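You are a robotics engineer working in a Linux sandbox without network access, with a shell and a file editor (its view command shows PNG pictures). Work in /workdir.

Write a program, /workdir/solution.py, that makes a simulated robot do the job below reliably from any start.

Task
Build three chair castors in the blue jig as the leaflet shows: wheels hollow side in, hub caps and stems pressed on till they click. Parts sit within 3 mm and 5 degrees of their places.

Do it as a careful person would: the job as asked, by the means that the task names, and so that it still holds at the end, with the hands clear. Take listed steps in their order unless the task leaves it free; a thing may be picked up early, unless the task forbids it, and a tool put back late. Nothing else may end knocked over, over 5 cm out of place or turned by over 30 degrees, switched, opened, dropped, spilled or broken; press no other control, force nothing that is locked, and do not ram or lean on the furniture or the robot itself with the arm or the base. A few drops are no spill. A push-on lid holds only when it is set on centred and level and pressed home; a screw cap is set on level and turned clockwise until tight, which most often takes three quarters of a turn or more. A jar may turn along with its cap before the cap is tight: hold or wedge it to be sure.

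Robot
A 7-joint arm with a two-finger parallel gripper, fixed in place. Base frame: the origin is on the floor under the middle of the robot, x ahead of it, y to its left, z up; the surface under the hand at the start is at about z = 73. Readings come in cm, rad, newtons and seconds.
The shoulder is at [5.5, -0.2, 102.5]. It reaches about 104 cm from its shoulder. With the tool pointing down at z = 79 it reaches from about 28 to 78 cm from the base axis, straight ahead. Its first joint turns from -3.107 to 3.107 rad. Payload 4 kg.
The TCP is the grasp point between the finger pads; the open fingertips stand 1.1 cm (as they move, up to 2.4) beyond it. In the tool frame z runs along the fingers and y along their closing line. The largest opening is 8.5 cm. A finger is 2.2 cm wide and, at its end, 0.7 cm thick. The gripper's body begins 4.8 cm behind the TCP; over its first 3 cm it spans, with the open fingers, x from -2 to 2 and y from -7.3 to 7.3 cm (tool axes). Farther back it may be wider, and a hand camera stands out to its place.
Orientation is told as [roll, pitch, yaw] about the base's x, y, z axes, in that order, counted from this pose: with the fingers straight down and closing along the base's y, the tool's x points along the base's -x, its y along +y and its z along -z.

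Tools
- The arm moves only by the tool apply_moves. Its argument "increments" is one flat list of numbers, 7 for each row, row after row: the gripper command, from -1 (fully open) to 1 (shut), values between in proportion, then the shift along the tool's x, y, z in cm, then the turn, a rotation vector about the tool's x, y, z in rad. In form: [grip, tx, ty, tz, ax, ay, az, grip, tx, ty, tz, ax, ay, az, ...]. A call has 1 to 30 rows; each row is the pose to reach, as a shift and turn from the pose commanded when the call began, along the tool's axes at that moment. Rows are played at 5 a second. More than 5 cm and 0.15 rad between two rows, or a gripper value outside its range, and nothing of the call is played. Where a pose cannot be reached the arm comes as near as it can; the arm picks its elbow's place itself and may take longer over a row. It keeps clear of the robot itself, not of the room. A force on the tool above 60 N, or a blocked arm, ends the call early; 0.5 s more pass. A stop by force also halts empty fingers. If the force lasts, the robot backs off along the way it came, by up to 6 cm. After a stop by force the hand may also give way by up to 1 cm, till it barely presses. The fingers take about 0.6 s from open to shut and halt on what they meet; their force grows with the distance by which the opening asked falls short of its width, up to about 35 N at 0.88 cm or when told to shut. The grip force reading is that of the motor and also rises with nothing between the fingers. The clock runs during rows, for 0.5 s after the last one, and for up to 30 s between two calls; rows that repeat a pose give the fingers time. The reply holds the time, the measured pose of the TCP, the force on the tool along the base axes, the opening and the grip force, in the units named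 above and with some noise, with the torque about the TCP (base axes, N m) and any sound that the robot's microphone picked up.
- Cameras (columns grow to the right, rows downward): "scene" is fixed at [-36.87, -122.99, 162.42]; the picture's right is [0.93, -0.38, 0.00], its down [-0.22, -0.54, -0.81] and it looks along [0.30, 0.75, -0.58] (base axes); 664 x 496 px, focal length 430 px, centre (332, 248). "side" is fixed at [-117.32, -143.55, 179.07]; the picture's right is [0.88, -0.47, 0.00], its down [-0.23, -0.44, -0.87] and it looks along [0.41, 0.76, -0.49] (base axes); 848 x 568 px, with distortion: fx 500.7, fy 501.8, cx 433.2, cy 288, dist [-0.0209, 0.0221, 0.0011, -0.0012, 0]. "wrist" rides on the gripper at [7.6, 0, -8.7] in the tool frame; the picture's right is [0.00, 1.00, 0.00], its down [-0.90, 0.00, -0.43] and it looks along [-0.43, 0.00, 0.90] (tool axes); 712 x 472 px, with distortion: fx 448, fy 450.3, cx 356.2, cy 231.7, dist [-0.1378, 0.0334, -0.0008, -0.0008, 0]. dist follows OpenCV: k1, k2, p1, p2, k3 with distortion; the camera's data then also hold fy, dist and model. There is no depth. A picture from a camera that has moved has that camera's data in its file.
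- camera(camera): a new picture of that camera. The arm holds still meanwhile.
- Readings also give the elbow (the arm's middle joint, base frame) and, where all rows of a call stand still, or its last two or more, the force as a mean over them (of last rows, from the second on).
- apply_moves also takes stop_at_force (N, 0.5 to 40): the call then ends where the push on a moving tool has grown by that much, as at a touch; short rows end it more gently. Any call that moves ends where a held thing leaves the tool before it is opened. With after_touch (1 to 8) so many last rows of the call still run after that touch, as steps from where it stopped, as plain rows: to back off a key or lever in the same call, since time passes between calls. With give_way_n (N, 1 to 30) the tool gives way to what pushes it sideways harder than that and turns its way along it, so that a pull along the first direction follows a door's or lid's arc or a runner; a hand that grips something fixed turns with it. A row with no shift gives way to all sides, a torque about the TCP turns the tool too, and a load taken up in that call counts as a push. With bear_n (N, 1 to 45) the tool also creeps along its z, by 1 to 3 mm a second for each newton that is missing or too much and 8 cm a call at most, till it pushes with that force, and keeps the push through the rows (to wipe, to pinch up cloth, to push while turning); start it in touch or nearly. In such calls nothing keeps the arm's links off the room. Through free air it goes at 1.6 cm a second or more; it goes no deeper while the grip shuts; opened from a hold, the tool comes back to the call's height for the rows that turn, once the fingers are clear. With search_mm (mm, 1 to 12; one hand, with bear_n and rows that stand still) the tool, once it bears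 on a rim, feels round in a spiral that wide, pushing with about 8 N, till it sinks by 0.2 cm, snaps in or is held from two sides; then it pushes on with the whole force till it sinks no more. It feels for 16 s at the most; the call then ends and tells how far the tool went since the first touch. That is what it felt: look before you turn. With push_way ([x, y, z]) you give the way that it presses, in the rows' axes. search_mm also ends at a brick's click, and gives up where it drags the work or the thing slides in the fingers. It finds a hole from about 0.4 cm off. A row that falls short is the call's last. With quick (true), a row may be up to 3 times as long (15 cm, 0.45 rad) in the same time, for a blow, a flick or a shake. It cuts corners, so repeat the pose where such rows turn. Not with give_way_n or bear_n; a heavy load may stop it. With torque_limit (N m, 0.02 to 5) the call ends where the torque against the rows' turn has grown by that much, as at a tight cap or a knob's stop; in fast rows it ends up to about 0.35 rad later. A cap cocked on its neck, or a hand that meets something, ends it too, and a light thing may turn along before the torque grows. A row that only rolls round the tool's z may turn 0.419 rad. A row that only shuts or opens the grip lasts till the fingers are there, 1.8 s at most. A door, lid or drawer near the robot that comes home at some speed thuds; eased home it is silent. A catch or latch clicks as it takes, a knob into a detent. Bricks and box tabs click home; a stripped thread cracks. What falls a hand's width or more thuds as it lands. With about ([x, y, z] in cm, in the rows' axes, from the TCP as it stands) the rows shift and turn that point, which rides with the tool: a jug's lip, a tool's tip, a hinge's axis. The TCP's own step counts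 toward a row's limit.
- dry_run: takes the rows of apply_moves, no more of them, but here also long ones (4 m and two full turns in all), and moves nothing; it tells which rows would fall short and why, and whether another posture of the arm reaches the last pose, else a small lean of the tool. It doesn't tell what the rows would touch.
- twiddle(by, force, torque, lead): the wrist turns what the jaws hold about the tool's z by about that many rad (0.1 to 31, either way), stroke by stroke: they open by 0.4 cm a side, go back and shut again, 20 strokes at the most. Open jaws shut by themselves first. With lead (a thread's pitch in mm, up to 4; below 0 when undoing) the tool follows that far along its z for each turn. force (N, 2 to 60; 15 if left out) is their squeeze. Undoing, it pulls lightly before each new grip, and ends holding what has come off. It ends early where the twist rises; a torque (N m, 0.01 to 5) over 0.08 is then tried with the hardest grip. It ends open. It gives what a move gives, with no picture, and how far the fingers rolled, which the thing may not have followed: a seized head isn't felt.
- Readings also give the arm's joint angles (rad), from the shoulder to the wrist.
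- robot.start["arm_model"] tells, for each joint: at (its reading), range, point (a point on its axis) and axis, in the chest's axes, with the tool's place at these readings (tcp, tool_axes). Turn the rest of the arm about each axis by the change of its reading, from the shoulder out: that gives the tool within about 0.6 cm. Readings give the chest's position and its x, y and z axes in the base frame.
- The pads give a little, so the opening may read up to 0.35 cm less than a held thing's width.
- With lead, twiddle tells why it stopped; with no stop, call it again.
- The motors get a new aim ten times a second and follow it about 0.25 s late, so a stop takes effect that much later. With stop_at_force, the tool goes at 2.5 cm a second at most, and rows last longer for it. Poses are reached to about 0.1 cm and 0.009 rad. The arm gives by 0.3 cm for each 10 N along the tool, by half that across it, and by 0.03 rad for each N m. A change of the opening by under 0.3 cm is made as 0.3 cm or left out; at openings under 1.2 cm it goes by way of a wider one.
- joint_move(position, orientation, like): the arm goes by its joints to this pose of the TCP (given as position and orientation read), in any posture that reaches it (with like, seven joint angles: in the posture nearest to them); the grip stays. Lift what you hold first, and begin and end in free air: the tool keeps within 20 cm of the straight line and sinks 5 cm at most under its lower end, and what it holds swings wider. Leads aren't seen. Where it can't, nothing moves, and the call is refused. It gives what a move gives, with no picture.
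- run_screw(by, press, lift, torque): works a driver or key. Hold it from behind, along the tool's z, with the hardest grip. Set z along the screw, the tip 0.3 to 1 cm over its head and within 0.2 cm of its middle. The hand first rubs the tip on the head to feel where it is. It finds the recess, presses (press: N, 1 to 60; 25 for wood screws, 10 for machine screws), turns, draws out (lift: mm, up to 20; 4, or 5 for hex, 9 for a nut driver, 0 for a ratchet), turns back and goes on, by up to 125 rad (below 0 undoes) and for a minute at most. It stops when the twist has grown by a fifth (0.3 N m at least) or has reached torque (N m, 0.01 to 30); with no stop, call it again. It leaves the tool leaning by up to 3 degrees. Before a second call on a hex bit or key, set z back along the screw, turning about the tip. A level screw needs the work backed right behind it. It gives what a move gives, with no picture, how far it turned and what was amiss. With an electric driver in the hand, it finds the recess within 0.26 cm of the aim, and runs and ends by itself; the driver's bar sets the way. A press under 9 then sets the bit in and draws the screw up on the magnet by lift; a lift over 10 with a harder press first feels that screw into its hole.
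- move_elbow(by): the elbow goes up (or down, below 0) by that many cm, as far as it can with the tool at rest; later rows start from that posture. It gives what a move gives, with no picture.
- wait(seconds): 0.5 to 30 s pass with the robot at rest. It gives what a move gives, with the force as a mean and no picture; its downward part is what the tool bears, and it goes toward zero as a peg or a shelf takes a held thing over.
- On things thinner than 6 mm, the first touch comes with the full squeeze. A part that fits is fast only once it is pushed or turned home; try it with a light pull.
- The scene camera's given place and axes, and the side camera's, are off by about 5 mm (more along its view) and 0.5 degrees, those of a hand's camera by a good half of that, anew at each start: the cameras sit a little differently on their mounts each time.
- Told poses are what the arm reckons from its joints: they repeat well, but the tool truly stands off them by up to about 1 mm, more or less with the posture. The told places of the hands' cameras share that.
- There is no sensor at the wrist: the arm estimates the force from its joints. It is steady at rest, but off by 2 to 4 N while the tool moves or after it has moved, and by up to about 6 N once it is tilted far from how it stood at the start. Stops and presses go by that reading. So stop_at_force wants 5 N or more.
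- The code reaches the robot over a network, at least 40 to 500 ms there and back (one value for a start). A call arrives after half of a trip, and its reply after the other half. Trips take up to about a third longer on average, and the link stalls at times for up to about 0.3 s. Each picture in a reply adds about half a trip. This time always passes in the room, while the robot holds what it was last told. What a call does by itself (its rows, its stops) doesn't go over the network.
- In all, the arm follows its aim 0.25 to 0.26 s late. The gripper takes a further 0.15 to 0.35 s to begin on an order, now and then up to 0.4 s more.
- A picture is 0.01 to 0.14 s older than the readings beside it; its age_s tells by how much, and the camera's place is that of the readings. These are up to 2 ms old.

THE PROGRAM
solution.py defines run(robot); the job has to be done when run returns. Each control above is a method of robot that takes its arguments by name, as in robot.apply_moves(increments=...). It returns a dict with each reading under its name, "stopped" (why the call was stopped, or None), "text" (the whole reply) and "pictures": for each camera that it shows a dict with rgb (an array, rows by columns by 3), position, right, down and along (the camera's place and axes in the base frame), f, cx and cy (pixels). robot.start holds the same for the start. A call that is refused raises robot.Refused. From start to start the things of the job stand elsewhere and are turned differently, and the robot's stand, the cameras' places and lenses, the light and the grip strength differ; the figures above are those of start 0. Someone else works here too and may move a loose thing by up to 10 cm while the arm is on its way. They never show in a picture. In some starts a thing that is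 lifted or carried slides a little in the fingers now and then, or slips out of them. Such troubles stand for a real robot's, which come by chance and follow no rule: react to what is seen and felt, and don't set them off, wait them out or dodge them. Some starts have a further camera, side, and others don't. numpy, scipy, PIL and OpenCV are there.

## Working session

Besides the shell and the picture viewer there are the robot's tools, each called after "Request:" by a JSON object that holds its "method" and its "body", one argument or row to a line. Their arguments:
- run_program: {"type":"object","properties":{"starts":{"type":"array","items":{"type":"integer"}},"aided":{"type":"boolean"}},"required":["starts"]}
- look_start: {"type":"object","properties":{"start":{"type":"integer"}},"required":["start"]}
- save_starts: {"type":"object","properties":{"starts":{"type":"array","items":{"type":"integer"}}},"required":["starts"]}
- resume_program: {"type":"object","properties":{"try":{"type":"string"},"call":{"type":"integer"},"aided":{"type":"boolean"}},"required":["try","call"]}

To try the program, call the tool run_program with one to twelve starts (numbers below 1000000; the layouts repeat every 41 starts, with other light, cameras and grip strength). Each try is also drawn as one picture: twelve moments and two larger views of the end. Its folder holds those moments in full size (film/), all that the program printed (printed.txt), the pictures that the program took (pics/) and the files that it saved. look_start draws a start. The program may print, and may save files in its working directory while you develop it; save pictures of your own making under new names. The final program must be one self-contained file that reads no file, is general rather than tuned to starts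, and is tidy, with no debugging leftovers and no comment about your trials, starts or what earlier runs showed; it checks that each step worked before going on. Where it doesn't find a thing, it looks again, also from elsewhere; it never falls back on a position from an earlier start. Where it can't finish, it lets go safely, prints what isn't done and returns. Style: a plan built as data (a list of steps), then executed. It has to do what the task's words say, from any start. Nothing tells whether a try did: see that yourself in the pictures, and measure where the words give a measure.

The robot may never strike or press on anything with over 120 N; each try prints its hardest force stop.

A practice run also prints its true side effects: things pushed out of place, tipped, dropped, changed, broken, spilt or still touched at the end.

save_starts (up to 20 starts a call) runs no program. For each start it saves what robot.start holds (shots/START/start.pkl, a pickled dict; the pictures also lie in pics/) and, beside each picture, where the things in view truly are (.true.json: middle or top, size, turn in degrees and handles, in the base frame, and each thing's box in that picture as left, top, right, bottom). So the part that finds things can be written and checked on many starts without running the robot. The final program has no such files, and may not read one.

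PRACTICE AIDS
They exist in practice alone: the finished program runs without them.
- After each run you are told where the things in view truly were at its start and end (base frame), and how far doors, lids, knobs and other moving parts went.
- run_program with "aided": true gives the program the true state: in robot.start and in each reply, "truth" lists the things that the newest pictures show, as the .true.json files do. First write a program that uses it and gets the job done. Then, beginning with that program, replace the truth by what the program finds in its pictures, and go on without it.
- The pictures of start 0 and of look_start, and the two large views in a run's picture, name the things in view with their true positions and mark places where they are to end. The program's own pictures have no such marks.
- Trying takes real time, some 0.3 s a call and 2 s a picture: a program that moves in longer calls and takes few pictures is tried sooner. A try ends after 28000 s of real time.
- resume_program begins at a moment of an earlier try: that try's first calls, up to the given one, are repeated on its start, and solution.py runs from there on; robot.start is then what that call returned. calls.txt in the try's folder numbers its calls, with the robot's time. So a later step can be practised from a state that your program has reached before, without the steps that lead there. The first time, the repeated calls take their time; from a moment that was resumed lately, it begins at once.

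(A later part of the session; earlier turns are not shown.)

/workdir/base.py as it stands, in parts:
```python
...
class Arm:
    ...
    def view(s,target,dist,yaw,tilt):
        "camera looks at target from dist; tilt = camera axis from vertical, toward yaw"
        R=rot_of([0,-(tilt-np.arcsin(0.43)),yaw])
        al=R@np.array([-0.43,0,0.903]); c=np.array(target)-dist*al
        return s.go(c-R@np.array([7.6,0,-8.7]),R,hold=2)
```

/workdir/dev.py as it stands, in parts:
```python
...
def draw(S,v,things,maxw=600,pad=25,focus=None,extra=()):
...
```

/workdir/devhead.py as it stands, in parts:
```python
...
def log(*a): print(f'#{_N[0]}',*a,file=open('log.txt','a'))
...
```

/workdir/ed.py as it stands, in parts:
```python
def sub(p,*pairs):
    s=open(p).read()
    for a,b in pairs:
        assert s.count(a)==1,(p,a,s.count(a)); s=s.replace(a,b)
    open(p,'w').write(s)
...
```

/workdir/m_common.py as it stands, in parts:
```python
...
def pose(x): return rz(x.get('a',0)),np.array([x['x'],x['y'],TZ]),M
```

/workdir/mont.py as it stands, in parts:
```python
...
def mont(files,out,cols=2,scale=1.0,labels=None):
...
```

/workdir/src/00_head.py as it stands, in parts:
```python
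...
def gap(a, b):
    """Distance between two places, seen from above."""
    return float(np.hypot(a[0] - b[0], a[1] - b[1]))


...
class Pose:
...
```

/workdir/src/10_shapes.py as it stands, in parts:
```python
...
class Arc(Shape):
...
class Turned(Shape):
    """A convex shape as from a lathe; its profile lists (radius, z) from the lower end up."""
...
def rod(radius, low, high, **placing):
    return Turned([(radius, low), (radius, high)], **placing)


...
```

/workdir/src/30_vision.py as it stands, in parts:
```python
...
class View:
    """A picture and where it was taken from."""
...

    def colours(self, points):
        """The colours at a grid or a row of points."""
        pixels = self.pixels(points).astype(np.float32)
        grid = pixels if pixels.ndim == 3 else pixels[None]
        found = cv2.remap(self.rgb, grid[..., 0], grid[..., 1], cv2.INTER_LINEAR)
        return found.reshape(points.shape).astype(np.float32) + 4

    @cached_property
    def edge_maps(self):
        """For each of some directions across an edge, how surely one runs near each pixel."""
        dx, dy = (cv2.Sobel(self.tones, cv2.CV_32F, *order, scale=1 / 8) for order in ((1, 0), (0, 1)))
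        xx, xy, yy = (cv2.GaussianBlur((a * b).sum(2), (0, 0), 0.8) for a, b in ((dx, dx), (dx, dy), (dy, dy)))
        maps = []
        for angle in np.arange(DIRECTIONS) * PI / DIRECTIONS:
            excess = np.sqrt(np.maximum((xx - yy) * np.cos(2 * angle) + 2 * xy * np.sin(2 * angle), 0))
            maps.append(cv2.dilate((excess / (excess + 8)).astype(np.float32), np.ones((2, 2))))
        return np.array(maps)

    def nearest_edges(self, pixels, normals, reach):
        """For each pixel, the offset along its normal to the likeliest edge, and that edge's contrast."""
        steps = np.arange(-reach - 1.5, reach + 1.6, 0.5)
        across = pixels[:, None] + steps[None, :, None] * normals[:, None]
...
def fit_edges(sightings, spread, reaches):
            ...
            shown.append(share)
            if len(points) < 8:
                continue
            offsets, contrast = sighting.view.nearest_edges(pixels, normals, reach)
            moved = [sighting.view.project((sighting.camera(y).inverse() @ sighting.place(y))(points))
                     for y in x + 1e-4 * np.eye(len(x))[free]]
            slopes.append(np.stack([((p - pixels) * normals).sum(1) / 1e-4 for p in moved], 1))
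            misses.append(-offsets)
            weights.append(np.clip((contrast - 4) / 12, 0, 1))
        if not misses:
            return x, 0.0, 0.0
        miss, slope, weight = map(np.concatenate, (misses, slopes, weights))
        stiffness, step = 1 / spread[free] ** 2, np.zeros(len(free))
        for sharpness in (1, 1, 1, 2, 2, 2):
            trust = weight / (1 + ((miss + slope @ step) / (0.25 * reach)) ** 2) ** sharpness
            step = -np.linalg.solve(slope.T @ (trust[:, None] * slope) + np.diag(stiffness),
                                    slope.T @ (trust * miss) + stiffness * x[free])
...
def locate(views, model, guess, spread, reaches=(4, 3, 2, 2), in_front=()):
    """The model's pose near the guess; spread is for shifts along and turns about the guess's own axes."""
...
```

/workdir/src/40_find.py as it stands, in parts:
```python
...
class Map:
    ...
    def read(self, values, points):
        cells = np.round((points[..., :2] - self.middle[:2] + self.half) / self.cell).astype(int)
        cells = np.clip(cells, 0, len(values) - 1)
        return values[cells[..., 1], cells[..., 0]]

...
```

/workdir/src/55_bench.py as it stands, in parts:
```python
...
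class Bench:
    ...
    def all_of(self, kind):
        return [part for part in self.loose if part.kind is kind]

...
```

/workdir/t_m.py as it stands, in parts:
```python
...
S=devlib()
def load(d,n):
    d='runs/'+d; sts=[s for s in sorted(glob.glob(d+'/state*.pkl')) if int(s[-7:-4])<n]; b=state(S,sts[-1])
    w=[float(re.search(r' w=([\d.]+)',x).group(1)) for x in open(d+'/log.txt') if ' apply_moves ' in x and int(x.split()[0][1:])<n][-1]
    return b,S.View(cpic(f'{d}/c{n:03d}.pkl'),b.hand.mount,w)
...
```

```bash
cd /workdir && cat src/70_fit* src/80_plan* devhead.py e5.py e7.py build.py ed.py lg.sh ms.sh t_m.py t_w.py; ls runs
```

```text
# ----------------------------------------------------------------- fitting

HOVER = 0.7
ENTRY_TRIES = [(0.0, 0.0)] * 2 + [(radius * np.cos(angle), radius * np.sin(angle))
                                  for radius in (0.12, 0.24) for angle in np.arange(6) * PI / 3]
CRADLE_DEPTH = 0.86
ON_BLOCK = Grip((-4.2, SOCKET[1], BODY_WIDTH), None, 0.0, 0)
ROUND_BLOCK = Grip((-4.7, SOCKET[1], BODY_WIDTH + 0.2), None, 4.0, 0)


def locate_held(view, held):
    """The held part's pose in the tool's axes: where it was, unless it is seen to have slid."""
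    model, before = held.kind.model, view.tool @ held.pose
    pivot = before(held.grip.tips) - 0.5 * view.tool.axes[:, 2]

    def slid(pose, x):
        pads = Pose(pivot, view.tool.axes)
        return pads @ NO_MOUNT_ERROR.nudged(x) @ pads.inverse() @ pose

    def fit(guess, spread, reaches):
        sighting = Sighting(view, model, lambda x: slid(guess, x), lambda x: view.camera, view.fingers)
        x, support, shown = fit_edges([sighting], spread, reaches)
        return Fit(view.tool.inverse() @ slid(guess, x), support, shown)

    spin = 0.05 * (held.kind is CASTOR_BODY)
    firm = fit(before, (0.05, 0.05, 0.03, 0.003, 0.005, spin), (4, 3, 2, 2))
    tilts = [slid(before, np.array([0, 0, 0, 0, tilt, 0])) for tilt in np.arange(-0.4, 0.41, 0.05)]
    shifts = np.array([(x, 0, z) for x in np.arange(-1, 1.01, 0.08) for z in np.arange(-0.2, 1.3, 0.15)])
    loose = fit(search([view], model, tilts, shifts @ view.tool.axes.T)[0], (0.3, 0.05, 0.3, 0.01, 0.1, spin), (6, 4, 3, 2, 2))
    log("held", *[f"{f.pose(held.grip.tips) - held.pose(held.grip.tips)} {Rotation.from_matrix(f.pose.axes @ held.pose.axes.T).as_rotvec()} {f.support:.2f} |" for f in (firm, loose)])
    return loose if loose.support > firm.support + 0.08 else firm


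class Fitting:
    """A held part on the way to its seat."""

    def __init__(self, bench, step):
        self.bench, self.hand, self.step = bench, bench.hand, step
        self.kind, self.seat = step.kind, step.seat(bench.jig)
        self.way = bench.jig.axes @ step.kind.way
        room, held = Room(bench), self.hand.held
        self.tool = room.cheapest(room.deliveries(step, held.grip, held.pose), "the seat")

    def short_by(self, distance):
        return self.tool.shifted(-distance * self.way)

    def left(self):
        return float((self.tool.at - self.hand.pose.at) @ self.way)

    def bring(self):
        height = self.tool.at[2] + self.bench.table + CARRY_HEIGHT - self.seat.at[2]
        self.hand.travel(self.short_by(self.kind.entry + HOVER), height)

    def aim(self):
        """Measures the part in the hand and the jig in one picture, and the tool's pose at the seat from them."""
        view = self.hand.look()
        fit = locate_held(view, self.hand.held)
        jig = locate([view], JIG, self.bench.jig, (0.1, 0.1, 0.03, 0, 0, 0.002),
                     in_front=[Thing(self.kind.model, view.tool @ fit.pose), *self.bench.assembly()[1:]])
        log("jig", jig.pose.at - self.bench.jig.at, round(jig.support, 2), round(jig.shown, 2))
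        if fit.support < 0.35:
            self.hand.open_to(0)
            self.hand.check_hold()
            raise Mishap(f"the {self.kind.name} cannot be made out in the hand")
        self.hand.held, self.seat = self.hand.held._replace(pose=fit.pose), self.step.seat(jig.pose)
        upright = self.seat @ fit.pose.inverse()
        spin = wrap(heading(self.tool) - heading(upright)) if self.kind.round else 0.0
        self.tool = self.seat @ Pose.level((0, 0, 0), spin) @ fit.pose.inverse()

    def enter(self):
        """Starts the part on its mate, trying round the aim where it meets the rim."""
        hand, entry = self.hand, self.kind.entry
        across = np.cross(self.way, self.seat.axes[:, 1]), self.seat.axes[:, 1]
        for count, offset in enumerate(ENTRY_TRIES):
            if count < 2:
                self.aim()
                aimed = self.tool
            self.tool = aimed.shifted(np.dot(offset, across))
            touched = hand.feel((self.short_by(entry + 0.3), 0.4), (self.short_by(max(entry - 0.7, -0.2)), 0.12))
            log("enter", count, touched, hand.pose.at - self.short_by(entry).at, hand.force)
            if self.left() < entry - 0.28:
                return
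            hand.move(self.short_by(entry + HOVER))
        raise Mishap(f"the {self.kind.name} does not go on")

    def lower(self, to):
        """Goes on until the part is that far from its seat, or touches."""
        if self.left() > to + 0.15:
            self.hand.feel((self.short_by(min(to + 0.7, self.left())), 0.4), (self.short_by(to), 0.12))
        log("lower", self.hand.pose.at - self.tool.at, self.hand.force)

    def press_home(self):
        """Pushes harder and harder until it clicks, then takes the load off. Tells whether it clicked."""
        hand, start, rest = self.hand, self.hand.pose.at, self.hand.force
        for pushes in range(1, 14):
            if hand.clicked or (rest - hand.force) @ self.way > 32 or self.left() < -0.6:
                break
            hand.move(hand.pose.shifted(0.2 * self.way))
        log("press", pushes, hand.heard, hand.pose.at - self.tool.at, hand.force)
        hand.move(hand.pose.shifted(min(0, (hand.pose.at - start) @ self.way - 0.2 * (pushes - 1)) * self.way))
        return hand.clicked

    def let_go(self):
        self.bench.last_place = self.seat.at
        self.hand.let_go()
        self.hand.move(lifted(self.bench, self.hand.pose, CARRY_HEIGHT + 0.5))

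    def over_block(self, grip):
        """Goes to above the body's block, with the fingers across it. Tells the tool's pose down there."""
        room = Room(self.bench)
        tools = [self.seat @ tool_on(grip, yaw, lean) for yaw in (0, PI) for lean in LEANS]
        tool = room.cheapest([Option(tool, room.strain(tool) + 0.3 * abs(room.hand.twist(tool) - room.hand.twist(self.tool)),
                                     [], grip.width) for tool in tools], "the cradle")
        self.hand.aim_fingers(grip.width)
        self.hand.travel(tool.shifted(2 * UP), lifted(self.bench, tool).at[2])
        return tool

    def block_is_down(self):
        """Feels how high the top of the block is."""
        tool = self.over_block(ON_BLOCK)
        self.hand.feel((tool.shifted(1.2 * UP), 0.4), (tool.shifted(-0.25 * UP), 0.15))
        height = self.hand.pose.at[2] - tool.at[2]
        log("block", round(height, 2), self.hand.force)
        self.hand.move(lifted(self.bench, self.hand.pose, CARRY_HEIGHT + 0.5))
        return height < CRADLE_DEPTH / 2

    def sweep_block(self, by):
        """Slides a block that lies on the cradle's wall to and fro, so that it drops in."""
        tool, side = self.over_block(ROUND_BLOCK), self.seat.axes[:, 1]
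        swing = (ROUND_BLOCK.width - BODY_WIDTH) / 2 + by
        self.hand.feel((tool, 0.3), (tool.shifted(swing * side), 0.15), (tool.shifted(-swing * side), 0.15), (tool, 0.6))
        self.hand.move(lifted(self.bench, self.hand.pose, CARRY_HEIGHT + 0.5))


def set_down(fitting):
    fitting.enter()
    fitting.lower(-0.3)
    fitting.let_go()


def set_in_cradle(fitting):
    fitting.enter()
    fitting.lower(CRADLE_DEPTH - 0.15)
    fitting.let_go()
    for by in (0.2, 0.35, 0.5):
        if fitting.block_is_down():
            return
        fitting.sweep_block(by)
    if not fitting.block_is_down():
        raise Mishap("the body does not drop into its cradle")


def press_on(fitting):
    fitting.hand.heard = ""
    fitting.enter()
    fitting.lower(0.1)
    if not fitting.press_home():
        raise Mishap(f"the {fitting.kind.name} did not click")
    fitting.let_go()


def shows_seated(bench, step, view):
    seat, way = step.seat(bench.jig), bench.jig.axes @ step.kind.way
    others = [Thing(JIG, bench.jig.shifted(-0.1 * UP)),
              *(Thing(other.kind.model, other.seat(bench.jig)) for other in bench.built if other != step)]
    spread = (0.1, 0.1, 0.2, 0.03, 0.03, 0.05 * (not step.kind.round))
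    fit = max((locate([view], step.kind.model, seat.shifted(-back * way), spread, in_front=others)
               for back in (0, 0.4, 0.8)), key=lambda fit: fit.support)
    off = seat.inverse() @ fit.pose
    log("after", off.at, turn_between(np.eye(3), off.axes), round(fit.support, 2), round(fit.shown, 2))
    return fit.support > 0.45 and np.linalg.norm(off.at) < 0.35 and off.lean < 0.1


def is_seated(bench, step):
    """Whether the step's part is seen in its seat, from where the hand is or else from two other sides."""
    hand = bench.hand
    if shows_seated(bench, step, hand.look()):
        return True
    hand.aim_fingers(FULL_OPENING)
    for pose in Room(bench).viewpoints(step.seat(bench.jig).at, 19, 2):
        go_to(bench, pose)
        if shows_seated(bench, step, hand.look()):
            return True
    return False
# -------------------------------------------------------------------- plan

LEAFLET = [(AXLE_PIN, set_down), (LOWER_WHEEL, set_down), (CASTOR_BODY, set_in_cradle),
           (UPPER_WHEEL, set_down), (HUB_CAP, press_on), (CASTOR_STEM, press_on)]
PLAN = [Step(kind, station, action) for kind, action in LEAFLET for station in range(len(STATIONS))]
TRIES = 8


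def carry_out(bench, step):
    take(bench, approach(bench, step))
    fitting = Fitting(bench, step)
    fitting.bring()
    step.action(fitting)
    if not is_seated(bench, step):
        raise Mishap(f"the {step.kind.name} is not in its place")
    bench.built.append(step)


def regain(bench):
    """After a mishap: frees the hand, and takes back the steps whose axles were knocked out."""
    hand = bench.hand
    if hand.held and hand.held.kind is CASTOR_STEM and hand.pose.at[2] < bench.table + CARRY_HEIGHT:
        hand.move(hand.pose.shifted(-(STEM_PIN + HOVER) * bench.jig.axes[:, 0]), pace=0.4)
    hand.move(hand.pose.shifted(max(0, bench.table + CARRY_HEIGHT + 6 - hand.pose.at[2]) * UP), pace=1.0)
    hand.check_hold()
    if hand.held:
        put_aside(bench)
    place = bench.last_place
    for step in list(bench.built):
        bare = all(other is step or other.station != step.station for other in bench.built)
        if bare and gap(place, step.seat(bench.jig).at) < 15 and not is_seated(bench, step):
            bench.built.remove(step)
    bench.last_place = place


def execute(bench, plan):
    """Does the steps in their order. A castor for which a step keeps failing is left as it is."""
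    mishaps, upset = Counter(), False
    while steps := [step for step in plan if step not in bench.built]:
        step, hopeless = steps[0], None
        try:
            if upset:
                regain(bench)
                upset = False
            elif lost := gather(bench, steps):
                print(f"One {lost.name} cannot be found.")
                hopeless = [other for other in steps if other.kind is lost][-1]
            else:
                carry_out(bench, step)
        except (Mishap, bench.hand.robot.Refused) as mishap:
            print(f"At the {step}: {mishap}.")
            log("MISHAP", mishap)
            if isinstance(mishap, Slip):
                bench.last_place = bench.hand.pose.at
            mishaps[step] += 1
            upset, hopeless = True, step if mishaps[step] >= TRIES else None
        if hopeless:
            plan = [other for other in plan if other.station != hopeless.station or other.kind in
                    KINDS[:KINDS.index(hopeless.kind)]]


def run(robot):
    hand = Hand(robot)
    try:
        bench = Bench(hand)
        execute(bench, PLAN)
    except Unfinished as reason:
        print("Not done:", reason)
# ---- development hooks
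import pickle as _pk, time as _time, sys as _sys, base64 as _b64, zlib as _zl
np.set_printoptions(precision=3,suppress=True,linewidth=170)
_N=[0]
class Spy:
    def __init__(s,r): s.r=r; s.start=r.start; s.Refused=r.Refused
    def __getattr__(s,k):
        f=getattr(s.r,k)
        def g(**kw):
            out=f(**kw); _N[0]+=1
            if k=='camera': _pk.dump(out['pictures'],open(f'c{_N[0]:03d}.pkl','wb'))
            elif k=='dry_run': pass
            else:
                extra={a:b for a,b in out.items() if a not in ('stopped','text','time','position','orientation','wrist_force','mean force','wrist_torque','gripper_width','grasp_force','joint angles','elbow',"joints allow a turn about the tool's z of",'chest position','chest axes','pictures')}
                open('log.txt','a').write(f"#{_N[0]} {k} t={out['time']} { {a:b for a,b in kw.items() if a!='increments'} } p={out['position']} o={out['orientation']} f={out['wrist_force']} w={out['gripper_width']} g={out['grasp_force']} {(out['stopped'] or '')[:45]} {extra or ''}\n")
                if (out['stopped'] and 'by as much as was asked' not in out['text']) or (extra and extra!={'heard':'snap'}): open('log.txt','a').write('   TEXT '+' | '.join(l for l in out['text'].splitlines() if l.split(':')[0] not in ('time','position','orientation','wrist_force','wrist_torque','gripper_width','grasp_force','joint angles','elbow','chest position','chest axes',"joints allow a turn about the tool's z of"))+'\n')
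            return out
        return g
def log(*a): print(f'#{_N[0]}',*a,file=open('log.txt','a'))
def plain(o):
    if isinstance(o,Pose): return ('Pose',o.at,o.axes)
    if isinstance(o,Part): return ('Part',o.kind.name,plain(o.pose),o.support,o.stray)
    if isinstance(o,Step): return ('Step',o.kind.name,o.station)
    if isinstance(o,Map): return ('Map',o.middle,o.half,o.cell)
    if isinstance(o,list): return [plain(x) for x in o]
    return o
def unplain(o):
    if isinstance(o,tuple) and o and isinstance(o[0],str):
        if o[0]=='Pose': return Pose(o[1],o[2])
        if o[0]=='Part': return Part({k.name:k for k in KINDS}[o[1]],unplain(o[2]),*o[3:])
        if o[0]=='Step': return next(s for s in PLAN if (s.kind.name,s.station)==o[1:])
        if o[0]=='Map': return Map(*o[1:])
    if isinstance(o,list): return [unplain(x) for x in o]
    return o
def save_state(b,name=None):
    d={k:plain(v) for k,v in b.__dict__.items() if k!='hand'}; d['_mount']=plain(b.hand.mount); d['_open']=b.hand.opening_asked; d['_N']=_N[0]
    _pk.dump(d,open(f'state{name or "%03d"%_N[0]}.pkl','wb'))
def load_state(hand,path):
    d=_pk.load(open(path,'rb')); b=Bench.__new__(Bench); b.hand=hand
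    hand.mount=unplain(d.pop('_mount')); hand.opening_asked=d.pop('_open') if '_open' in d else (1-d.pop('_grip'))*FULL_OPENING/2; _N[0]=d.pop('_N')
    b.__dict__.update({k:unplain(v) for k,v in d.items()})
    if 'layout' not in d:
        import glob,os
        l=[unplain(x) for x in _pk.load(open(sorted(glob.glob(os.path.dirname(path)+'/state*.pkl'))[0],'rb'))['loose']]
        b.failed_grasps=[]; b.last_place=b.jig.at; b.layout=np.array([b.jig.at,*(p.pose.at for p in l)],np.float32)[:,:2]
    return b
_carry=carry_out
def carry_out(b,step):
    save_state(b); _carry(b,step)
_regain=regain
def regain(b):
    save_state(b); _regain(b)
_run=run
def run(robot):
    t=_time.process_time(); _run(Spy(robot)); print('cpu',round(_time.process_time()-t))
# resume: run steps from a state; OFFS forces body errors
import os
_aim=Fitting.aim
OFFS=[0.05,-0.06,0.1]
def aim(self):
    _aim(self)
    if self.kind is CASTOR_BODY: self.tool=self.seat@Pose.level((0,0,0),OFFS[self.step.station])@self.seat.inverse()@self.tool
Fitting.aim=aim
def run(robot):
    hand=Hand(Spy(robot)); b=load_state(hand,'/workdir/runs/014_start4/state115.pkl')
    execute(b,PLAN)
"""build.py [footer ...]: solution.py = src/*.py + dev footers"""
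import sys,glob
src='\n\n'.join(open(f).read().rstrip('\n')+'\n' for f in sorted(glob.glob('src/*.py')))
for f in sys.argv[1:]: src+='\n\n'+open(f).read()
open('solution.py','w').write(src); compile(src,'solution.py','exec'); print(len(src.splitlines()),'lines')
def sub(p,*pairs):
    s=open(p).read()
    for a,b in pairs:
        assert s.count(a)==1,(p,a,s.count(a)); s=s.replace(a,b)
    open(p,'w').write(s)
def between(p,a,b,new):
    s=open(p).read(); i=s.index(a); j=s.index(b,i) if b else len(s); open(p,'w').write(s[:i]+new+s[j:])
#!/bin/bash
# lg.sh start [pattern] : short log of the newest try of a start
d=$(ls -d /workdir/runs/*_start$1 | tail -1); echo $d; grep -v ' apply_moves ' $d/log.txt | grep -E "${2:-.}" | sed -E 's/ +/ /g; s/array//g; s/([ \[-])0\./\1./g' | cut -c1-190
#!/bin/bash
# ms.sh start [run]: the mishap story of a try
d=$(ls -d /workdir/runs/${2:-*}_start$1 | tail -1); echo $d; grep -v ' apply_moves ' $d/log.txt | grep -v TEXT | grep -E -B1 'MISHAP' --no-group-separator > /tmp/a; grep -E '^#[0-9]+ (examine|found|turn|aside)' $d/log.txt >> /tmp/a; sort -s -n -k1.2,1 -u -m /dev/null >/dev/null; sed 's/^#//' /tmp/a | sort -s -n -k1,1 | sed -E 's/ +/ /g; s/array//g; s/np.float64//g; s/([ \[\(-])0\./\1./g' | cut -c1-170
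from dev import *
import sys,re
S=devlib()
def load(d,n):
    d='runs/'+d; sts=[s for s in sorted(glob.glob(d+'/state*.pkl')) if int(s[-7:-4])<n]; b=state(S,sts[-1])
    w=[float(re.search(r' w=([\d.]+)',x).group(1)) for x in open(d+'/log.txt') if ' apply_moves ' in x and int(x.split()[0][1:])<n][-1]
    return b,S.View(cpic(f'{d}/c{n:03d}.pkl'),b.hand.mount,w)
def pics(d,a,b_): return [n for n in range(a,b_+1) if glob.glob(f'runs/{d}/c{n:03d}.pkl')]
def masks(sc,size=430):
    im=(255*np.clip(sc.view.colours(sc.area.points)[...,::-1]/230,0,1)**.7).astype(np.uint8).copy(); im[~sc.shown]//=3
    m=np.zeros_like(im); m[sc.is_bare]=90; m[sc.is_other]=(0,0,200); m[sc.is_grey]=(255,255,255); m[sc.is_green]=(0,255,0); m[sc.is_wood]=(0,90,150)
    return [cv2.resize(x[::-1],(size,size),interpolation=cv2.INTER_AREA) for x in (im,m)]
if __name__=='__main__':
    ims=[];lab=[]
    for a in sys.argv[1:]:
        d,n=a.split(':'); n=pics(d,int(n),int(n)+9)[0]; b,v=load(d,n); sc=S.Scan(v,b.table,b.table_colour,b.assembly())
        ims+=masks(sc,360); lab+=[f'{d}:{n}','']
        S.GOOD_SUPPORT=0.2; print(d,n,b.table_colour,[(p.kind.name,round(p.support,2)) for p in sc.parts([p for p in b.loose if S.gap(p.pose.at,v.tool.at)<3])])
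    mont.mont(ims,'v/a.png',4,1,labels=lab)
from t_m import *
# radial edge offsets of the wheel by ring kind
rows={}
for d in ('017_start1','017_start3','017_start5','017_start6','017_start8'):
  for l in open(f'runs/{d}/log.txt'):
    m=re.match(r'#(\d+) above (lower|upper)',l)
    if not m: continue
    b,v=load(d,int(m.group(1))); p=min((p for p in b.loose if 'wheel' in p.kind.name),key=lambda p:S.gap(p.pose.at,v.tool.at))
    f=S.locate([v],p.kind.model,p.pose,S.ON_TABLE)
    pts,px,nn,_=S.visible_edges(S.Sighting(v,p.kind.model,lambda x:f.pose,lambda x:v.camera,v.fingers),None)
    off,con=v.nearest_edges(px,nn,3); out=np.sign(((px-v.pixels(f.pose((0,0,.9))))*nn).sum(1))
    eye=f.pose.inverse()(v.camera.at); near=(pts[:,:2]@eye[:2]>0)
    for q,o,c,n_ in zip(pts,off*out,con,near): rows.setdefault((m.group(2),round(np.hypot(*q[:2]),2),round(q[2],2) if q[2]<.13 or q[2]>1.6 else 'flank',bool(n_)),[]).append((o,c))
for k in sorted(rows,key=str):
    a=np.array(rows[k]); print(k,len(a),np.percentile(a[:,0],[25,50,75]).round(1),np.percentile(a[:,1],[25,50,75]).round(0))
001_start0
003_start0
004_start0
005_start0
005_start1
005_start10
005_start13
005_start15
005_start17
005_start19
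005_start2
005_start4
005_start6
005_start7
005_start8
006_start0
007_start0
007_start1
007_start11
007_start12
007_start14
007_start16
007_start18
007_start2
007_start3
007_start5
007_start7
007_start9
008_start0
009_start0
009_start7
010_start0
010_start7
011_start7
012_start0
013_start0
014_start1
014_start2
014_start3
014_start4
015_start4
016_start4
017_start1
017_start3
017_start5
017_start6
017_start8
017_start9
```

```bash
cd /workdir && cat dev.py mont.py t_ov.py; ./ms.sh 9 017; ./lg.sh 9 'above|down' | head -30
```

```text
import glob,pickle,numpy as np,cv2,mont
def lib(upto='99'):
    g={}; src=''.join(open(f).read() for f in sorted(glob.glob('src/*.py')) if f[4:6]<=upto); 
    import types,sys; m=types.ModuleType('sol'); sys.modules['sol']=m; exec(compile(src,'sol','exec'),m.__dict__); return m
def pic(f): return pickle.load(open(f,'rb'))['pictures']['wrist']
def draw(S,v,things,maxw=600,pad=25,focus=None,extra=()):
    uvs=[]
    for k,(model,pose) in enumerate(things):
        s=S.Sighting(v,model,lambda x:pose,lambda x:v.camera,[*v.fingers,*extra,*[t for j,t in enumerate(things) if j!=k]])
        uvs.append(S.visible_edges(s,None)[1])
    f=np.vstack(uvs if focus is None else [uvs[i] for i in focus]) if uvs else np.zeros((0,2))
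    if len(f)==0 or pad>500: lo,hi=np.array([0,0]),np.array([712,472])
    else: lo=np.maximum(f.min(0)-pad,0).astype(int); hi=np.minimum(f.max(0)+pad,[712,472]).astype(int)
    sc=min(maxw/(hi[0]-lo[0]),maxw*0.8/(hi[1]-lo[1]))
    im=(255*np.clip(v.rgb[lo[1]:hi[1],lo[0]:hi[0],::-1]/230.,0,1)**0.65).astype(np.uint8)
    im=cv2.resize(im,None,fx=sc,fy=sc,interpolation=cv2.INTER_CUBIC)
    for k,uv in enumerate(uvs):
        for q in np.round((uv-lo+.5)*sc-.5).astype(int):
            if 0<=q[0]<im.shape[1] and 0<=q[1]<im.shape[0]: im[q[1]:q[1]+2,q[0]:q[0]+1]=[(0,0,255),(0,255,255),(255,0,255),(255,255,0)][k%4]
    return im
np.set_printoptions(precision=3,suppress=True,linewidth=170)
def devlib():
    S=lib(); exec(open('devhead.py').read(),S.__dict__); return S
class FakeHand: pass
def state(S,path):
    import pickle
    st=pickle.load(open('shots/0/start.pkl','rb'))
    class R: start=st
    return S.load_state(S.Hand(R),path)
def cpic(f): return pickle.load(open(f,'rb'))['wrist']
def topdown(S,b,views,half=44,cell=0.16):
    g=np.arange(-half,half,cell); X,Y=np.meshgrid(g[::-1],g[::-1][int(8/cell):-int(20/cell)]+5,indexing='xy')
    P=b.jig(np.stack([Y,X,0*X-0.7],-1)); im=np.zeros(P.shape,np.float32); best=np.full(P.shape[:2],9.)
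    for v in views:
        d=v.camera.at-P; ang=np.arccos(d[...,2]/np.linalg.norm(d,axis=2)); ok=v.shows(P.reshape(-1,3)).reshape(P.shape[:2])&(ang<best)
        im[ok]=v.colours(P)[ok]; best[ok]=ang[ok]
    im=(255*np.clip(im[...,::-1]/230,0,1)**.7).astype(np.uint8).copy()
    def px(p):
        q=b.jig.inverse()(p); return int((X[0,0]-q[1])/cell),int((Y[0,0]-q[0])/cell)
    return im,P,px
def sheet(d,nums,cols=3,scale=0.75,crop=None,out='v/a.png',gamma=.65):
    ims=[]
    for n in nums:
        im=cpic(f'runs/{d}/c{n:03d}.pkl')['rgb']; im=(255*np.clip(im[...,::-1]/230.,0,1)**gamma).astype(np.uint8)
        ims.append(im if crop is None else im[crop[1]:crop[3],crop[0]:crop[2]])
    mont.mont(ims,out,cols,scale,labels=list(nums))
import sys,cv2,numpy as np
def mont(files,out,cols=2,scale=1.0,labels=None):
    ims=[cv2.imread(f) if isinstance(f,str) else f for f in files]
    ims=[cv2.resize(i,None,fx=scale,fy=scale,interpolation=cv2.INTER_CUBIC if scale>1 else cv2.INTER_AREA) for i in ims]
    h=max(i.shape[0] for i in ims); w=max(i.shape[1] for i in ims)
    rows=(len(ims)+cols-1)//cols
    M=np.zeros((rows*h,cols*w,3),np.uint8)
    for k,i in enumerate(ims):
        r,c=divmod(k,cols); M[r*h:r*h+i.shape[0],c*w:c*w+i.shape[1]]=i
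        t=labels[k] if labels else (files[k].replace('/pics','')[-28:] if isinstance(files[k],str) else str(k))
        cv2.putText(M,str(t),(c*w+4,r*h+14),0,0.45,(0,0,255),1)
    cv2.imwrite(out,M)
if __name__=='__main__':
    mont(sys.argv[4:],sys.argv[1],int(sys.argv[2]),float(sys.argv[3]))
from dev import *
import sys
S=devlib()
samples=pickle.load(open('samples.pkl','rb'))
ims=[]
for name,k in (('upper wheel',0),('upper wheel',5),('upper wheel',11),('body',0),('body',3),('hub cap',0)):
    d,n,w,st,kk,at,ax,sup=sorted([s for s in samples if s[4]==name],key=lambda s:s[-1])[k]
    b=state(S,st); v=S.View(cpic(f'{d}/c{n:03d}.pkl'),b.hand.mount,w)
    K={k.name:k for k in S.KINDS}[name]
    ims.append(draw(S,v,[(K.model,S.Pose(at,ax))],maxw=520,pad=10)); print(name,d,n,round(sup,2))
mont.mont(ims,'v/a.png',3,1)
/workdir/runs/017_start9
92 above axle of castor 2 .8 0 []
92 MISHAP the axle is not where it was seen
102 examine axle [ .096 -14.881 -.2 ] 3
102 found [ -.624 -14.759 -1.122] (([ -.582, -14.705, -.925]), 0, (.02)) [.713 .509 .504 .407 .403 .402]
132 above lower wheel of castor 1 5.5 0 []
132 MISHAP the lower wheel is not where it was seen
146 examine lower wheel [ 4.141 36.407 -.2 ] 0
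153 examine lower wheel [ 8.769 35.779 -.2 ] 0
171 examine lower wheel [-20.589 -10.06 -.2 ] 0
181 examine lower wheel [-27.116 -3.45 -.2 ] 0
194 examine lower wheel [-32.595 35.724 -.2 ] 0
205 examine lower wheel [-23.387 14.737 -.2 ] 0
214 examine lower wheel [-21.13 -4.987 -.2 ] 0
226 examine lower wheel [ 18.941 -38.577 -.2 ] 1
226 found [ 19.127 -38.975 .18 ] (([ 19.462, -38.664, 1.317]), 91, (-.25)) [.179 .165 .162 .154 .15 .149]
237 examine lower wheel [29.16 3.303 -.2 ] 0
250 examine lower wheel [12.415 35.534 -.2 ] 0
253 above lower wheel of castor 1 5.5 0 []
253 MISHAP the lower wheel is not where it was seen
262 examine lower wheel [30.076 16.113 -.2 ] 0
269 examine lower wheel [ 1.266 35.208 -.2 ] 0
279 examine lower wheel [-13.551 27.721 -.325] 2
279 found [-13.065 27.577 -.363] (([-13.468, 27.763, -.409]), 179, (-.13)) [.518 .518 .517 .517 .517 .515]
279 turn 5.5 45
282 down [-.196 .042 .002] .27 1.0 [-.13 .044 .021]
282 MISHAP the lower wheel is no longer between the fingers
293 examine lower wheel [-6.697 42.321 -.2 ] 2
293 found [-6.479 40.721 2.244] (([-4.895, 40.711, 2.875]), 48, (1.51)) [.217 .217 .212 .195 .185 .179]
300 examine lower wheel [-1.254 43.558 -.2 ] 1
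300 found [-.947 47.278 .153] None [.158 .156 .154 .154 .152 .151]
310 examine lower wheel [-32.124 31.778 -.2 ] 1
310 found [-30.109 33.064 1.153] (([-30.165, 34.804, 1.457]), 83, (-.17)) [.292 .24 .236 .228 .203 .191]
317 examine lower wheel [ 6.564 16.775 -.16 ] 3
317 found [ 5.375 16.131 .135] None [.373 .373 .372 .37 .365 .359]
323 examine lower wheel [11.878 2.155 -.16 ] 3
323 found [10.513 1.859 .241] (([11.507, 2.113, -.322]), 177, (-.11)) [.363 .358 .353 .353 .331 .327]
329 examine lower wheel [ 5.86 -23.958 -.16 ] 3
329 found [ 4.841 -24.651 .301] None [.395 .395 .394 .387 .385 .383]
348 examine lower wheel [-32.56 35.788 -.2 ] 0
348 examine lower wheel [-32.56 35.788 -.2 ] 0
350 MISHAP the hand did not get there (None)
352 MISHAP the hand did not get there (None)
354 MISHAP the hand did not get there (None)
356 MISHAP the hand did not get there (None)
358 MISHAP the hand did not get there (None)
361 above lower wheel of castor 2 5.5 8 []
361 MISHAP the lower wheel is not where it was seen
366 MISHAP the hand did not get there (None)
370 MISHAP the hand did not get there (None)
374 MISHAP the hand did not get there (None)
378 MISHAP the hand did not get there (None)
387 examine lower wheel [-6.893 -.606 -.2 ] 2
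387 found [-6.628 -1.164 -.943] None [.392 .38 .308 .269 .261 .248]
396 examine lower wheel [-3.821 25.978 -.325] 3
396 found [-3.551 25.866 -.409] (([-3.851, 26.066, -.348]), 179, (-.06)) [.594 .593 .591 .589 .589 .588]
396 turn 5.5 45
400 down [-.244 .164 .002] .26 .9 [-.134 -.02 .021]
400 MISHAP the lower wheel is no longer between the fingers
410 examine lower wheel [ .369 41.089 -.2 ] 1
410 found [-.169 38.748 .852] (([-.299, 36.922, 1.615]), 65, (.01)) [.288 .275 .236 .234 .201 .187]
417 examine lower wheel [ 5.672 42.703 -.2 ] 0
423 examine lower wheel [-23.601 27.685 -.2 ] 0
433 examine lower wheel [-17.142 18.746 -.2 ] 3
433 found [-14.598 17.503 .055] (([-14.553, 17.506, -.359]), 1, (-.08)) [.495 .438 .393 .368 .362 .356]
435 above lower wheel of castor 2 5.5 8 []
435 MISHAP the lower wheel is not where it was seen
447 examine lower wheel [-2.197 37.214 -.2 ] 0
453 examine lower wheel [ 6.564 16.775 -.16 ] 3
453 found [ 5.395 16.139 .207] None [.386 .366 .365 .362 .36 .354]
459 examine lower wheel [11.878 2.155 -.16 ] 3
459 found [10.489 1.882 .217] None [.361 .356 .352 .35 .346 .344]
465 examine lower wheel [ 5.86 -23.958 -.16 ] 3
465 found [ 4.828 -24.68 .074] (([ 5.609, -24.262, -.005]), 171, (-.1)) [.351 .35 .324 .314 .312 .308]
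483 examine lower wheel [-32.545 34.733 -.2 ] 0
496 examine lower wheel [-26.879 -3.456 -.2 ] 0
505 examine lower wheel [-20.311 -10.453 -.2 ] 0
514 examine lower wheel [-21.25 -4.782 -.2 ] 0
524 examine lower wheel [-22.128 14.997 -.2 ] 1
524 found [-21.754 11.333 -.266] None [.276 .271 .244 .235 .223 .209]
530 examine lower wheel [-6.709 -2.303 -.2 ] 2
530 found [-6.821 -1.644 -.146] None [.302 .291 .287 .255 .243 .235]
/workdir/runs/017_start9
#80 above axle of castor 1 .8 0 (([.022, .025, . ]), .83)
#82 down [-.012 -.016 . ] .71 .99 [-.028 -.061 .001]
#92 above axle of castor 2 .8 0 []
#104 above axle of castor 2 .8 0 (([.007, .015, . ]), .65)
#106 down [.019 .008 . ] .68 .98 [ .022 -.016 .017]
#116 above axle of castor 3 .8 0 (([-.019, .004, . ]), .6)
#119 above axle of castor 3 .8 0 (([ .002, -.048, . ]), .82)
#121 down [-.021 .035 . ] .62 1.0 [-.009 -.02 -.038]
#132 above lower wheel of castor 1 5.5 0 []
#253 above lower wheel of castor 1 5.5 0 []
#282 down [-.196 .042 .002] .27 1.0 [-.13 .044 .021]
#361 above lower wheel of castor 2 5.5 8 []
#400 down [-.244 .164 .002] .26 .9 [-.134 -.02 .021]
#435 above lower wheel of castor 2 5.5 8 []
```

View /workdir/start0/pics/000_wrist.png

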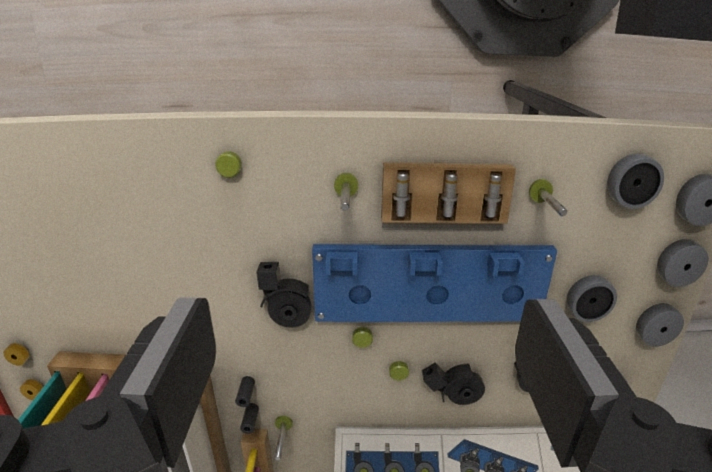

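```bash
cd /workdir && cat > t_w2.py <<'E'
from t_m import *
ims=[]
for a in sys.argv[1:]:
    d,n=a.split(':'); n=int(n); b,v=load(d,n)
    p=min((p for p in b.loose if 'wheel' in p.kind.name),key=lambda p:S.gap(p.pose.at,v.tool.at))
    f=S.locate([v],p.kind.model,p.pose,S.ON_TABLE); print(a,p.kind.name,round(p.support,2),round(f.support,2),round(f.shown,2),f.pose.at-p.pose.at)
    ims.append(draw(S,v,[(p.kind.model,f.pose)],maxw=520,pad=14))
mont.mont(ims,'v/a.png',3,1)
E
for s in 1 3 6; do ./lg.sh $s 'above (low|upp)' | head -9; done; python t_w2.py 017_start9:132 017_start9:253 017_start9:282
```

```text
/workdir/runs/017_start1
#65 above lower wheel of castor 1 5.5 0 (([.019, .012, . ]), .9)
#77 above lower wheel of castor 2 5.5 0 (([-.019, -.006, . ]), .88)
#90 above lower wheel of castor 3 5.5 0 (([-.073, -.013, . ]), .72)
#92 above lower wheel of castor 3 5.5 8 (([ .024, -.036, . ]), .75)
#106 above lower wheel of castor 3 5.5 8 (([ .019, -.005, . ]), .64)
#110 above lower wheel of castor 3 5.5 16 (([-.023, .012, . ]), .63)
#189 above upper wheel of castor 1 5.5 0 (([.055, .055, . ]), .68)
#201 above upper wheel of castor 2 5.5 0 []
/workdir/runs/017_start3
#79 above lower wheel of castor 1 5.5 0 (([.022, .022, . ]), .87)
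#91 above lower wheel of castor 2 5.5 0 (([ .068, -.058, . ]), .7)
#93 above lower wheel of castor 2 5.5 0 (([-.028, -.007, . ]), .76)
#95 above lower wheel of castor 2 5.5 0 (([-.005, .056, . ]), .81)
#107 above lower wheel of castor 3 5.5 0 (([.07 , .078, . ]), .83)
#199 above upper wheel of castor 1 5.5 0 (([.008, .07 , . ]), .6)
#211 above upper wheel of castor 2 5.5 0 (([-.026, .067, . ]), .64)
#223 above upper wheel of castor 3 5.5 8 []
/workdir/runs/017_start6
#80 above lower wheel of castor 1 5.5 0 (([-.023, .055, . ]), .94)
#92 above lower wheel of castor 2 5.5 0 (([-.024, .03 , . ]), .85)
#94 above lower wheel of castor 2 5.5 0 (([.028, .031, . ]), .79)
#96 above lower wheel of castor 2 5.5 0 (([-.041, -.014, . ]), .95)
#108 above lower wheel of castor 3 5.5 0 (([ . , -.009, . ]), .77)
#191 above upper wheel of castor 1 5.5 0 (([-.038, .081, . ]), .61)
#203 above upper wheel of castor 2 5.5 0 []
#307 above upper wheel of castor 2 5.5 0 (([-.012, .091, . ]), .61)
017_start9:132 lower wheel 0.75 0.5 1.0 [ 0.062 -0.034  0.   ]
017_start9:253 lower wheel 0.7 0.4 1.0 [-0.031 -0.001  0.   ]
017_start9:282 upper wheel 0.55 0.32 1.0 [-0.34   0.083  0.   ]
```

View /workdir/v/a.png

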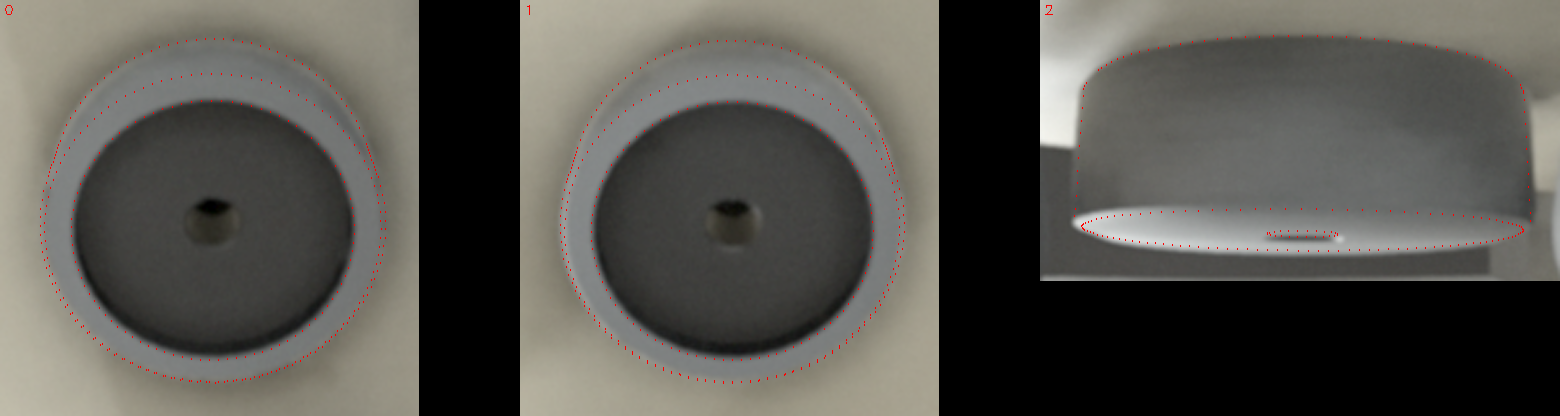

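```bash
cd /workdir && cat > t_g.py <<'E'
from t_m import *
rng=np.random.default_rng(0)
for d in sorted(glob.glob('runs/*_start*')):
    fs=sorted(glob.glob(d+'/c0*.pkl'))
    if len(fs)<4 or not (d[5:8] in('007','014','017')): continue
    out=[]
    for f in fs[1:4:2]:
        p=pickle.load(open(f,'rb')); p=p['wrist'] if 'wrist' in p else p['pictures']['wrist']
        v=S.View(p); px=rng.uniform((10,10),(700,460),(3000,2)); a=rng.uniform(0,6.28,3000); nn=np.stack([np.cos(a),np.sin(a)],1)
        o,c=v.nearest_edges(px,nn,2); out.append(np.percentile(c,[25,50,75,90,99]).round(1))
        dx=np.linalg.norm(v.tones[:,1:]-v.tones[:,:-1],axis=2); out.append(round(float(np.median(dx)),2))
    print(d[5:],*out,v.rgb.mean().round())
E
python t_g.py
```

```text
007_start0 [ 1.6  2.4  4.3 10.6 44.3] 1.96 [ 1.6  2.4  4.3 10.9 55.6] 1.97 96.0
007_start1 [ 0.7  1.1  2.4  8.6 42. ] 0.86 [ 0.7  1.1  2.5 10.  44.5] 0.88 104.0
007_start11 [ 0.7  1.2  2.9 10.8 60.8] 0.91 [ 0.7  1.2  2.8 10.3 53.3] 0.93 92.0
007_start12 [ 0.9  1.5  2.9  9.9 53.4] 1.17 [ 0.9  1.5  3.2 11.5 66.2] 1.22 90.0
007_start14 [ 1.4  2.1  3.9 10.8 57.4] 1.65 [ 1.3  2.1  3.7 10.3 51.9] 1.61 85.0
007_start16 [ 1.2  1.9  3.5 10.9 60.5] 1.42 [ 1.1  1.8  3.3  8.9 57.8] 1.38 108.0
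007_start18 [ 1.3  2.1  3.8 10.5 62. ] 1.64 [ 1.3  2.1  4.  12.4 57.9] 1.64 84.0
007_start2 [ 0.6  1.1  2.5  9.2 54.1] 0.82 [ 0.6  1.1  2.4  9.5 52.8] 0.82 97.0
007_start3 [ 0.6  1.   2.3  8.4 52.8] 0.78 [ 0.6  1.   2.4 10.5 45.3] 0.78 97.0
007_start5 [ 0.9  1.4  2.9 10.2 55.3] 1.1 [ 0.9  1.4  2.8  9.4 51. ] 1.07 81.0
007_start7 [ 1.2  1.9  3.4  8.7 47.6] 1.51 [ 1.3  2.   3.7 10.1 48.6] 1.58 111.0
007_start9 [ 0.6  1.   2.5  9.2 44.3] 0.78 [ 0.6  0.9  1.9  6.1 35.5] 0.73 95.0
014_start1 [ 0.6  1.1  2.4  9.2 37.6] 0.86 [ 0.6  1.1  2.5  8.1 36.2] 0.88 105.0
014_start2 [ 0.6  1.1  2.6  9.2 50.1] 0.82 [ 0.6  1.   2.5  9.3 51.6] 0.82 96.0
014_start3 [ 0.6  1.   2.2  9.2 53.6] 0.78 [ 0.6  1.   2.5  9.9 52.3] 0.78 97.0
014_start4 [ 1.2  1.9  3.5 10.7 55. ] 1.41 [ 1.2  1.8  3.3  9.9 58.6] 1.43 88.0
017_start1 [ 0.6  1.   2.2  7.9 39.8] 0.85 [ 0.7  1.1  2.6 11.  45. ] 0.89 98.0
017_start3 [ 0.6  1.   2.2  8.3 52.1] 0.78 [ 0.6  1.   2.4 10.2 50.7] 0.78 97.0
017_start5 [ 0.9  1.4  2.7  8.7 48.3] 1.1 [ 0.9  1.4  2.7 10.1 55.1] 1.07 81.0
017_start6 [ 0.7  1.1  2.3  9.7 50.3] 0.9 [ 0.7  1.2  2.8 11.1 53.8] 0.93 107.0
017_start8 [ 0.9  1.4  2.6  8.6 46.1] 1.09 [ 0.9  1.4  2.8  9.2 62.8] 1.08 89.0
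017_start9 [ 0.6  1.   2.2  7.7 36.7] 0.78 [ 0.5  0.9  2.   7.2 35.1] 0.73 95.0
```

```bash
cd /workdir && python - <<'E'
from ed import *
sub('src/30_vision.py',
("""    @cached_property
    def edge_maps(self):""","""    @cached_property
    def faint(self):
        \"\"\"The contrast below which an edge is lost in the picture's grain.\"\"\"
        return 1 + 1.5 * float(np.median(np.linalg.norm(np.diff(self.tones[::4], axis=1), axis=2)))

    @cached_property
    def edge_maps(self):"""),
("np.clip((contrast - 4) / 12, 0, 1)","np.clip((contrast / sighting.view.faint - 1) / 3, 0, 1)"),
("(excess / (excess + 8))","(excess / (excess + 2 * self.faint))"))
E
cat > t_set.py <<'E'
from t_m import *
# data set of close looks
K={k.name:k for k in S.KINDS}; out=[]
for d in sorted(glob.glob('runs/01[47]_*')):
  d=d[5:]
  for l in open(f'runs/{d}/log.txt'):
    m=re.match(r'#(\d+) above (.*) of castor',l)
    if not m or not glob.glob(f'runs/{d}/c{int(m.group(1)):03d}.pkl'): continue
    n=int(m.group(1))
    try: b,v=load(d,n)
    except Exception as e: continue
    ps=b.all_of(K[m.group(2)])
    if not ps: continue
    p=min(ps,key=lambda p:S.gap(p.pose.at,v.tool.at))
    if S.gap(p.pose.at,v.tool.at)>5: continue
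    out.append((d,n,p.kind.name,p.pose.at,p.pose.axes,l.rstrip().endswith('[]')))
pickle.dump(out,open('close.pkl','wb')); print(len(out))
E
python t_set.py
cat > t_w3.py <<'E'
from t_m import *
K={k.name:k for k in S.KINDS}
D=[(load(d,n)[1],k,S.Pose(at,ax)) for d,n,k,at,ax,gone in pickle.load(open('close.pkl','rb')) if 'wheel' in k]
def model(face,R=2.75,r=2.66,c=.12,h=2.24,hole=.43):
    W=S.WHEEL_WIDTH
    return [S.Turned([(r,0),(R,c),(R,W-c),(r,W)]) if c else S.rod(R,0,W),S.Arc(h,(0,0,face)),S.Arc(hole,(0,0,W-face))]
for kw in [{},dict(R=2.72),dict(R=2.72,r=2.62),dict(R=2.74,r=2.6,c=.18),dict(R=2.72,r=2.62,hole=.45,h=2.23),dict(R=2.72,r=2.66,hole=.45,h=2.23),dict(R=2.68,c=0,hole=.45,h=2.23),dict(R=2.70,r=2.62,hole=.45,h=2.23),dict(R=2.73,r=2.56,c=.2,hole=.45,h=2.23)]:
    res={}
    for v,k,p in D: res.setdefault(k,[]).append(S.locate([v],model(S.WHEEL_WIDTH*(k[0]=='l'),**kw),p,S.ON_TABLE).support)
    print(kw,*[np.percentile(a,[5,25,50,90]).round(2) for a in res.values()])
E
python t_w3.py
```

```text
179
{} [0.7  0.82 0.87 0.93] [0.65 0.71 0.73 0.78]
{'R': 2.72} [0.65 0.85 0.91 0.95] [0.79 0.85 0.88 0.9 ]
{'R': 2.72, 'r': 2.62} [0.63 0.79 0.84 0.93] [0.62 0.67 0.7  0.74]
{'R': 2.74, 'r': 2.6, 'c': 0.18} [0.59 0.72 0.73 0.77] [0.58 0.61 0.65 0.68]
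{'R': 2.72, 'r': 2.62, 'hole': 0.45, 'h': 2.23} [0.72 0.79 0.87 0.93] [0.65 0.69 0.72 0.76]
{'R': 2.72, 'r': 2.66, 'hole': 0.45, 'h': 2.23} [0.75 0.84 0.9  0.95] [0.8  0.87 0.9  0.92]
{'R': 2.68, 'c': 0, 'hole': 0.45, 'h': 2.23} [0.68 0.74 0.85 0.87] [0.74 0.83 0.86 0.88]
{'R': 2.7, 'r': 2.62, 'hole': 0.45, 'h': 2.23} [0.69 0.78 0.83 0.87] [0.6  0.64 0.68 0.74]
{'R': 2.73, 'r': 2.56, 'c': 0.2, 'hole': 0.45, 'h': 2.23} [0.49 0.56 0.61 0.66] [0.45 0.53 0.55 0.58]
```

```bash
cd /workdir && python - <<'E'
import re
s=open('t_w3.py').read()
i=s.index('for kw in ['); j=s.index(']:\n',i)
s=s[:i]+"for kw in [dict(R=R,r=r,c=c,hole=.45,h=h) for R,r,c,h in [(2.72,2.68,.12,2.23),(2.73,2.68,.12,2.23),(2.73,2.67,.08,2.23),(2.72,2.66,.08,2.23),(2.74,2.68,.08,2.23),(2.72,2.67,.1,2.24),(2.72,2.67,.1,2.25),(2.72,2.67,.1,2.22),(2.74,2.67,.06,2.24)]"+s[j:]
open('t_w3.py','w').write(s)
E
python t_w3.py
```

```text
{'R': 2.72, 'r': 2.68, 'c': 0.12, 'hole': 0.45, 'h': 2.23} [0.7  0.79 0.86 0.91] [0.79 0.88 0.91 0.94]
{'R': 2.73, 'r': 2.68, 'c': 0.12, 'hole': 0.45, 'h': 2.23} [0.7  0.8  0.85 0.93] [0.77 0.86 0.9  0.94]
{'R': 2.73, 'r': 2.67, 'c': 0.08, 'hole': 0.45, 'h': 2.23} [0.72 0.8  0.88 0.93] [0.71 0.82 0.86 0.9 ]
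{'R': 2.72, 'r': 2.66, 'c': 0.08, 'hole': 0.45, 'h': 2.23} [0.74 0.84 0.89 0.94] [0.81 0.86 0.89 0.91]
{'R': 2.74, 'r': 2.68, 'c': 0.08, 'hole': 0.45, 'h': 2.23} [0.67 0.75 0.77 0.85] [0.63 0.75 0.78 0.85]
{'R': 2.72, 'r': 2.67, 'c': 0.1, 'hole': 0.45, 'h': 2.24} [0.63 0.82 0.88 0.94] [0.78 0.88 0.9  0.93]
{'R': 2.72, 'r': 2.67, 'c': 0.1, 'hole': 0.45, 'h': 2.25} [0.59 0.76 0.8  0.92] [0.78 0.88 0.9  0.93]
{'R': 2.72, 'r': 2.67, 'c': 0.1, 'hole': 0.45, 'h': 2.22} [0.73 0.83 0.9  0.95] [0.78 0.88 0.9  0.93]
{'R': 2.74, 'r': 2.67, 'c': 0.06, 'hole': 0.45, 'h': 2.24} [0.59 0.72 0.79 0.85] [0.6  0.69 0.72 0.76]
```

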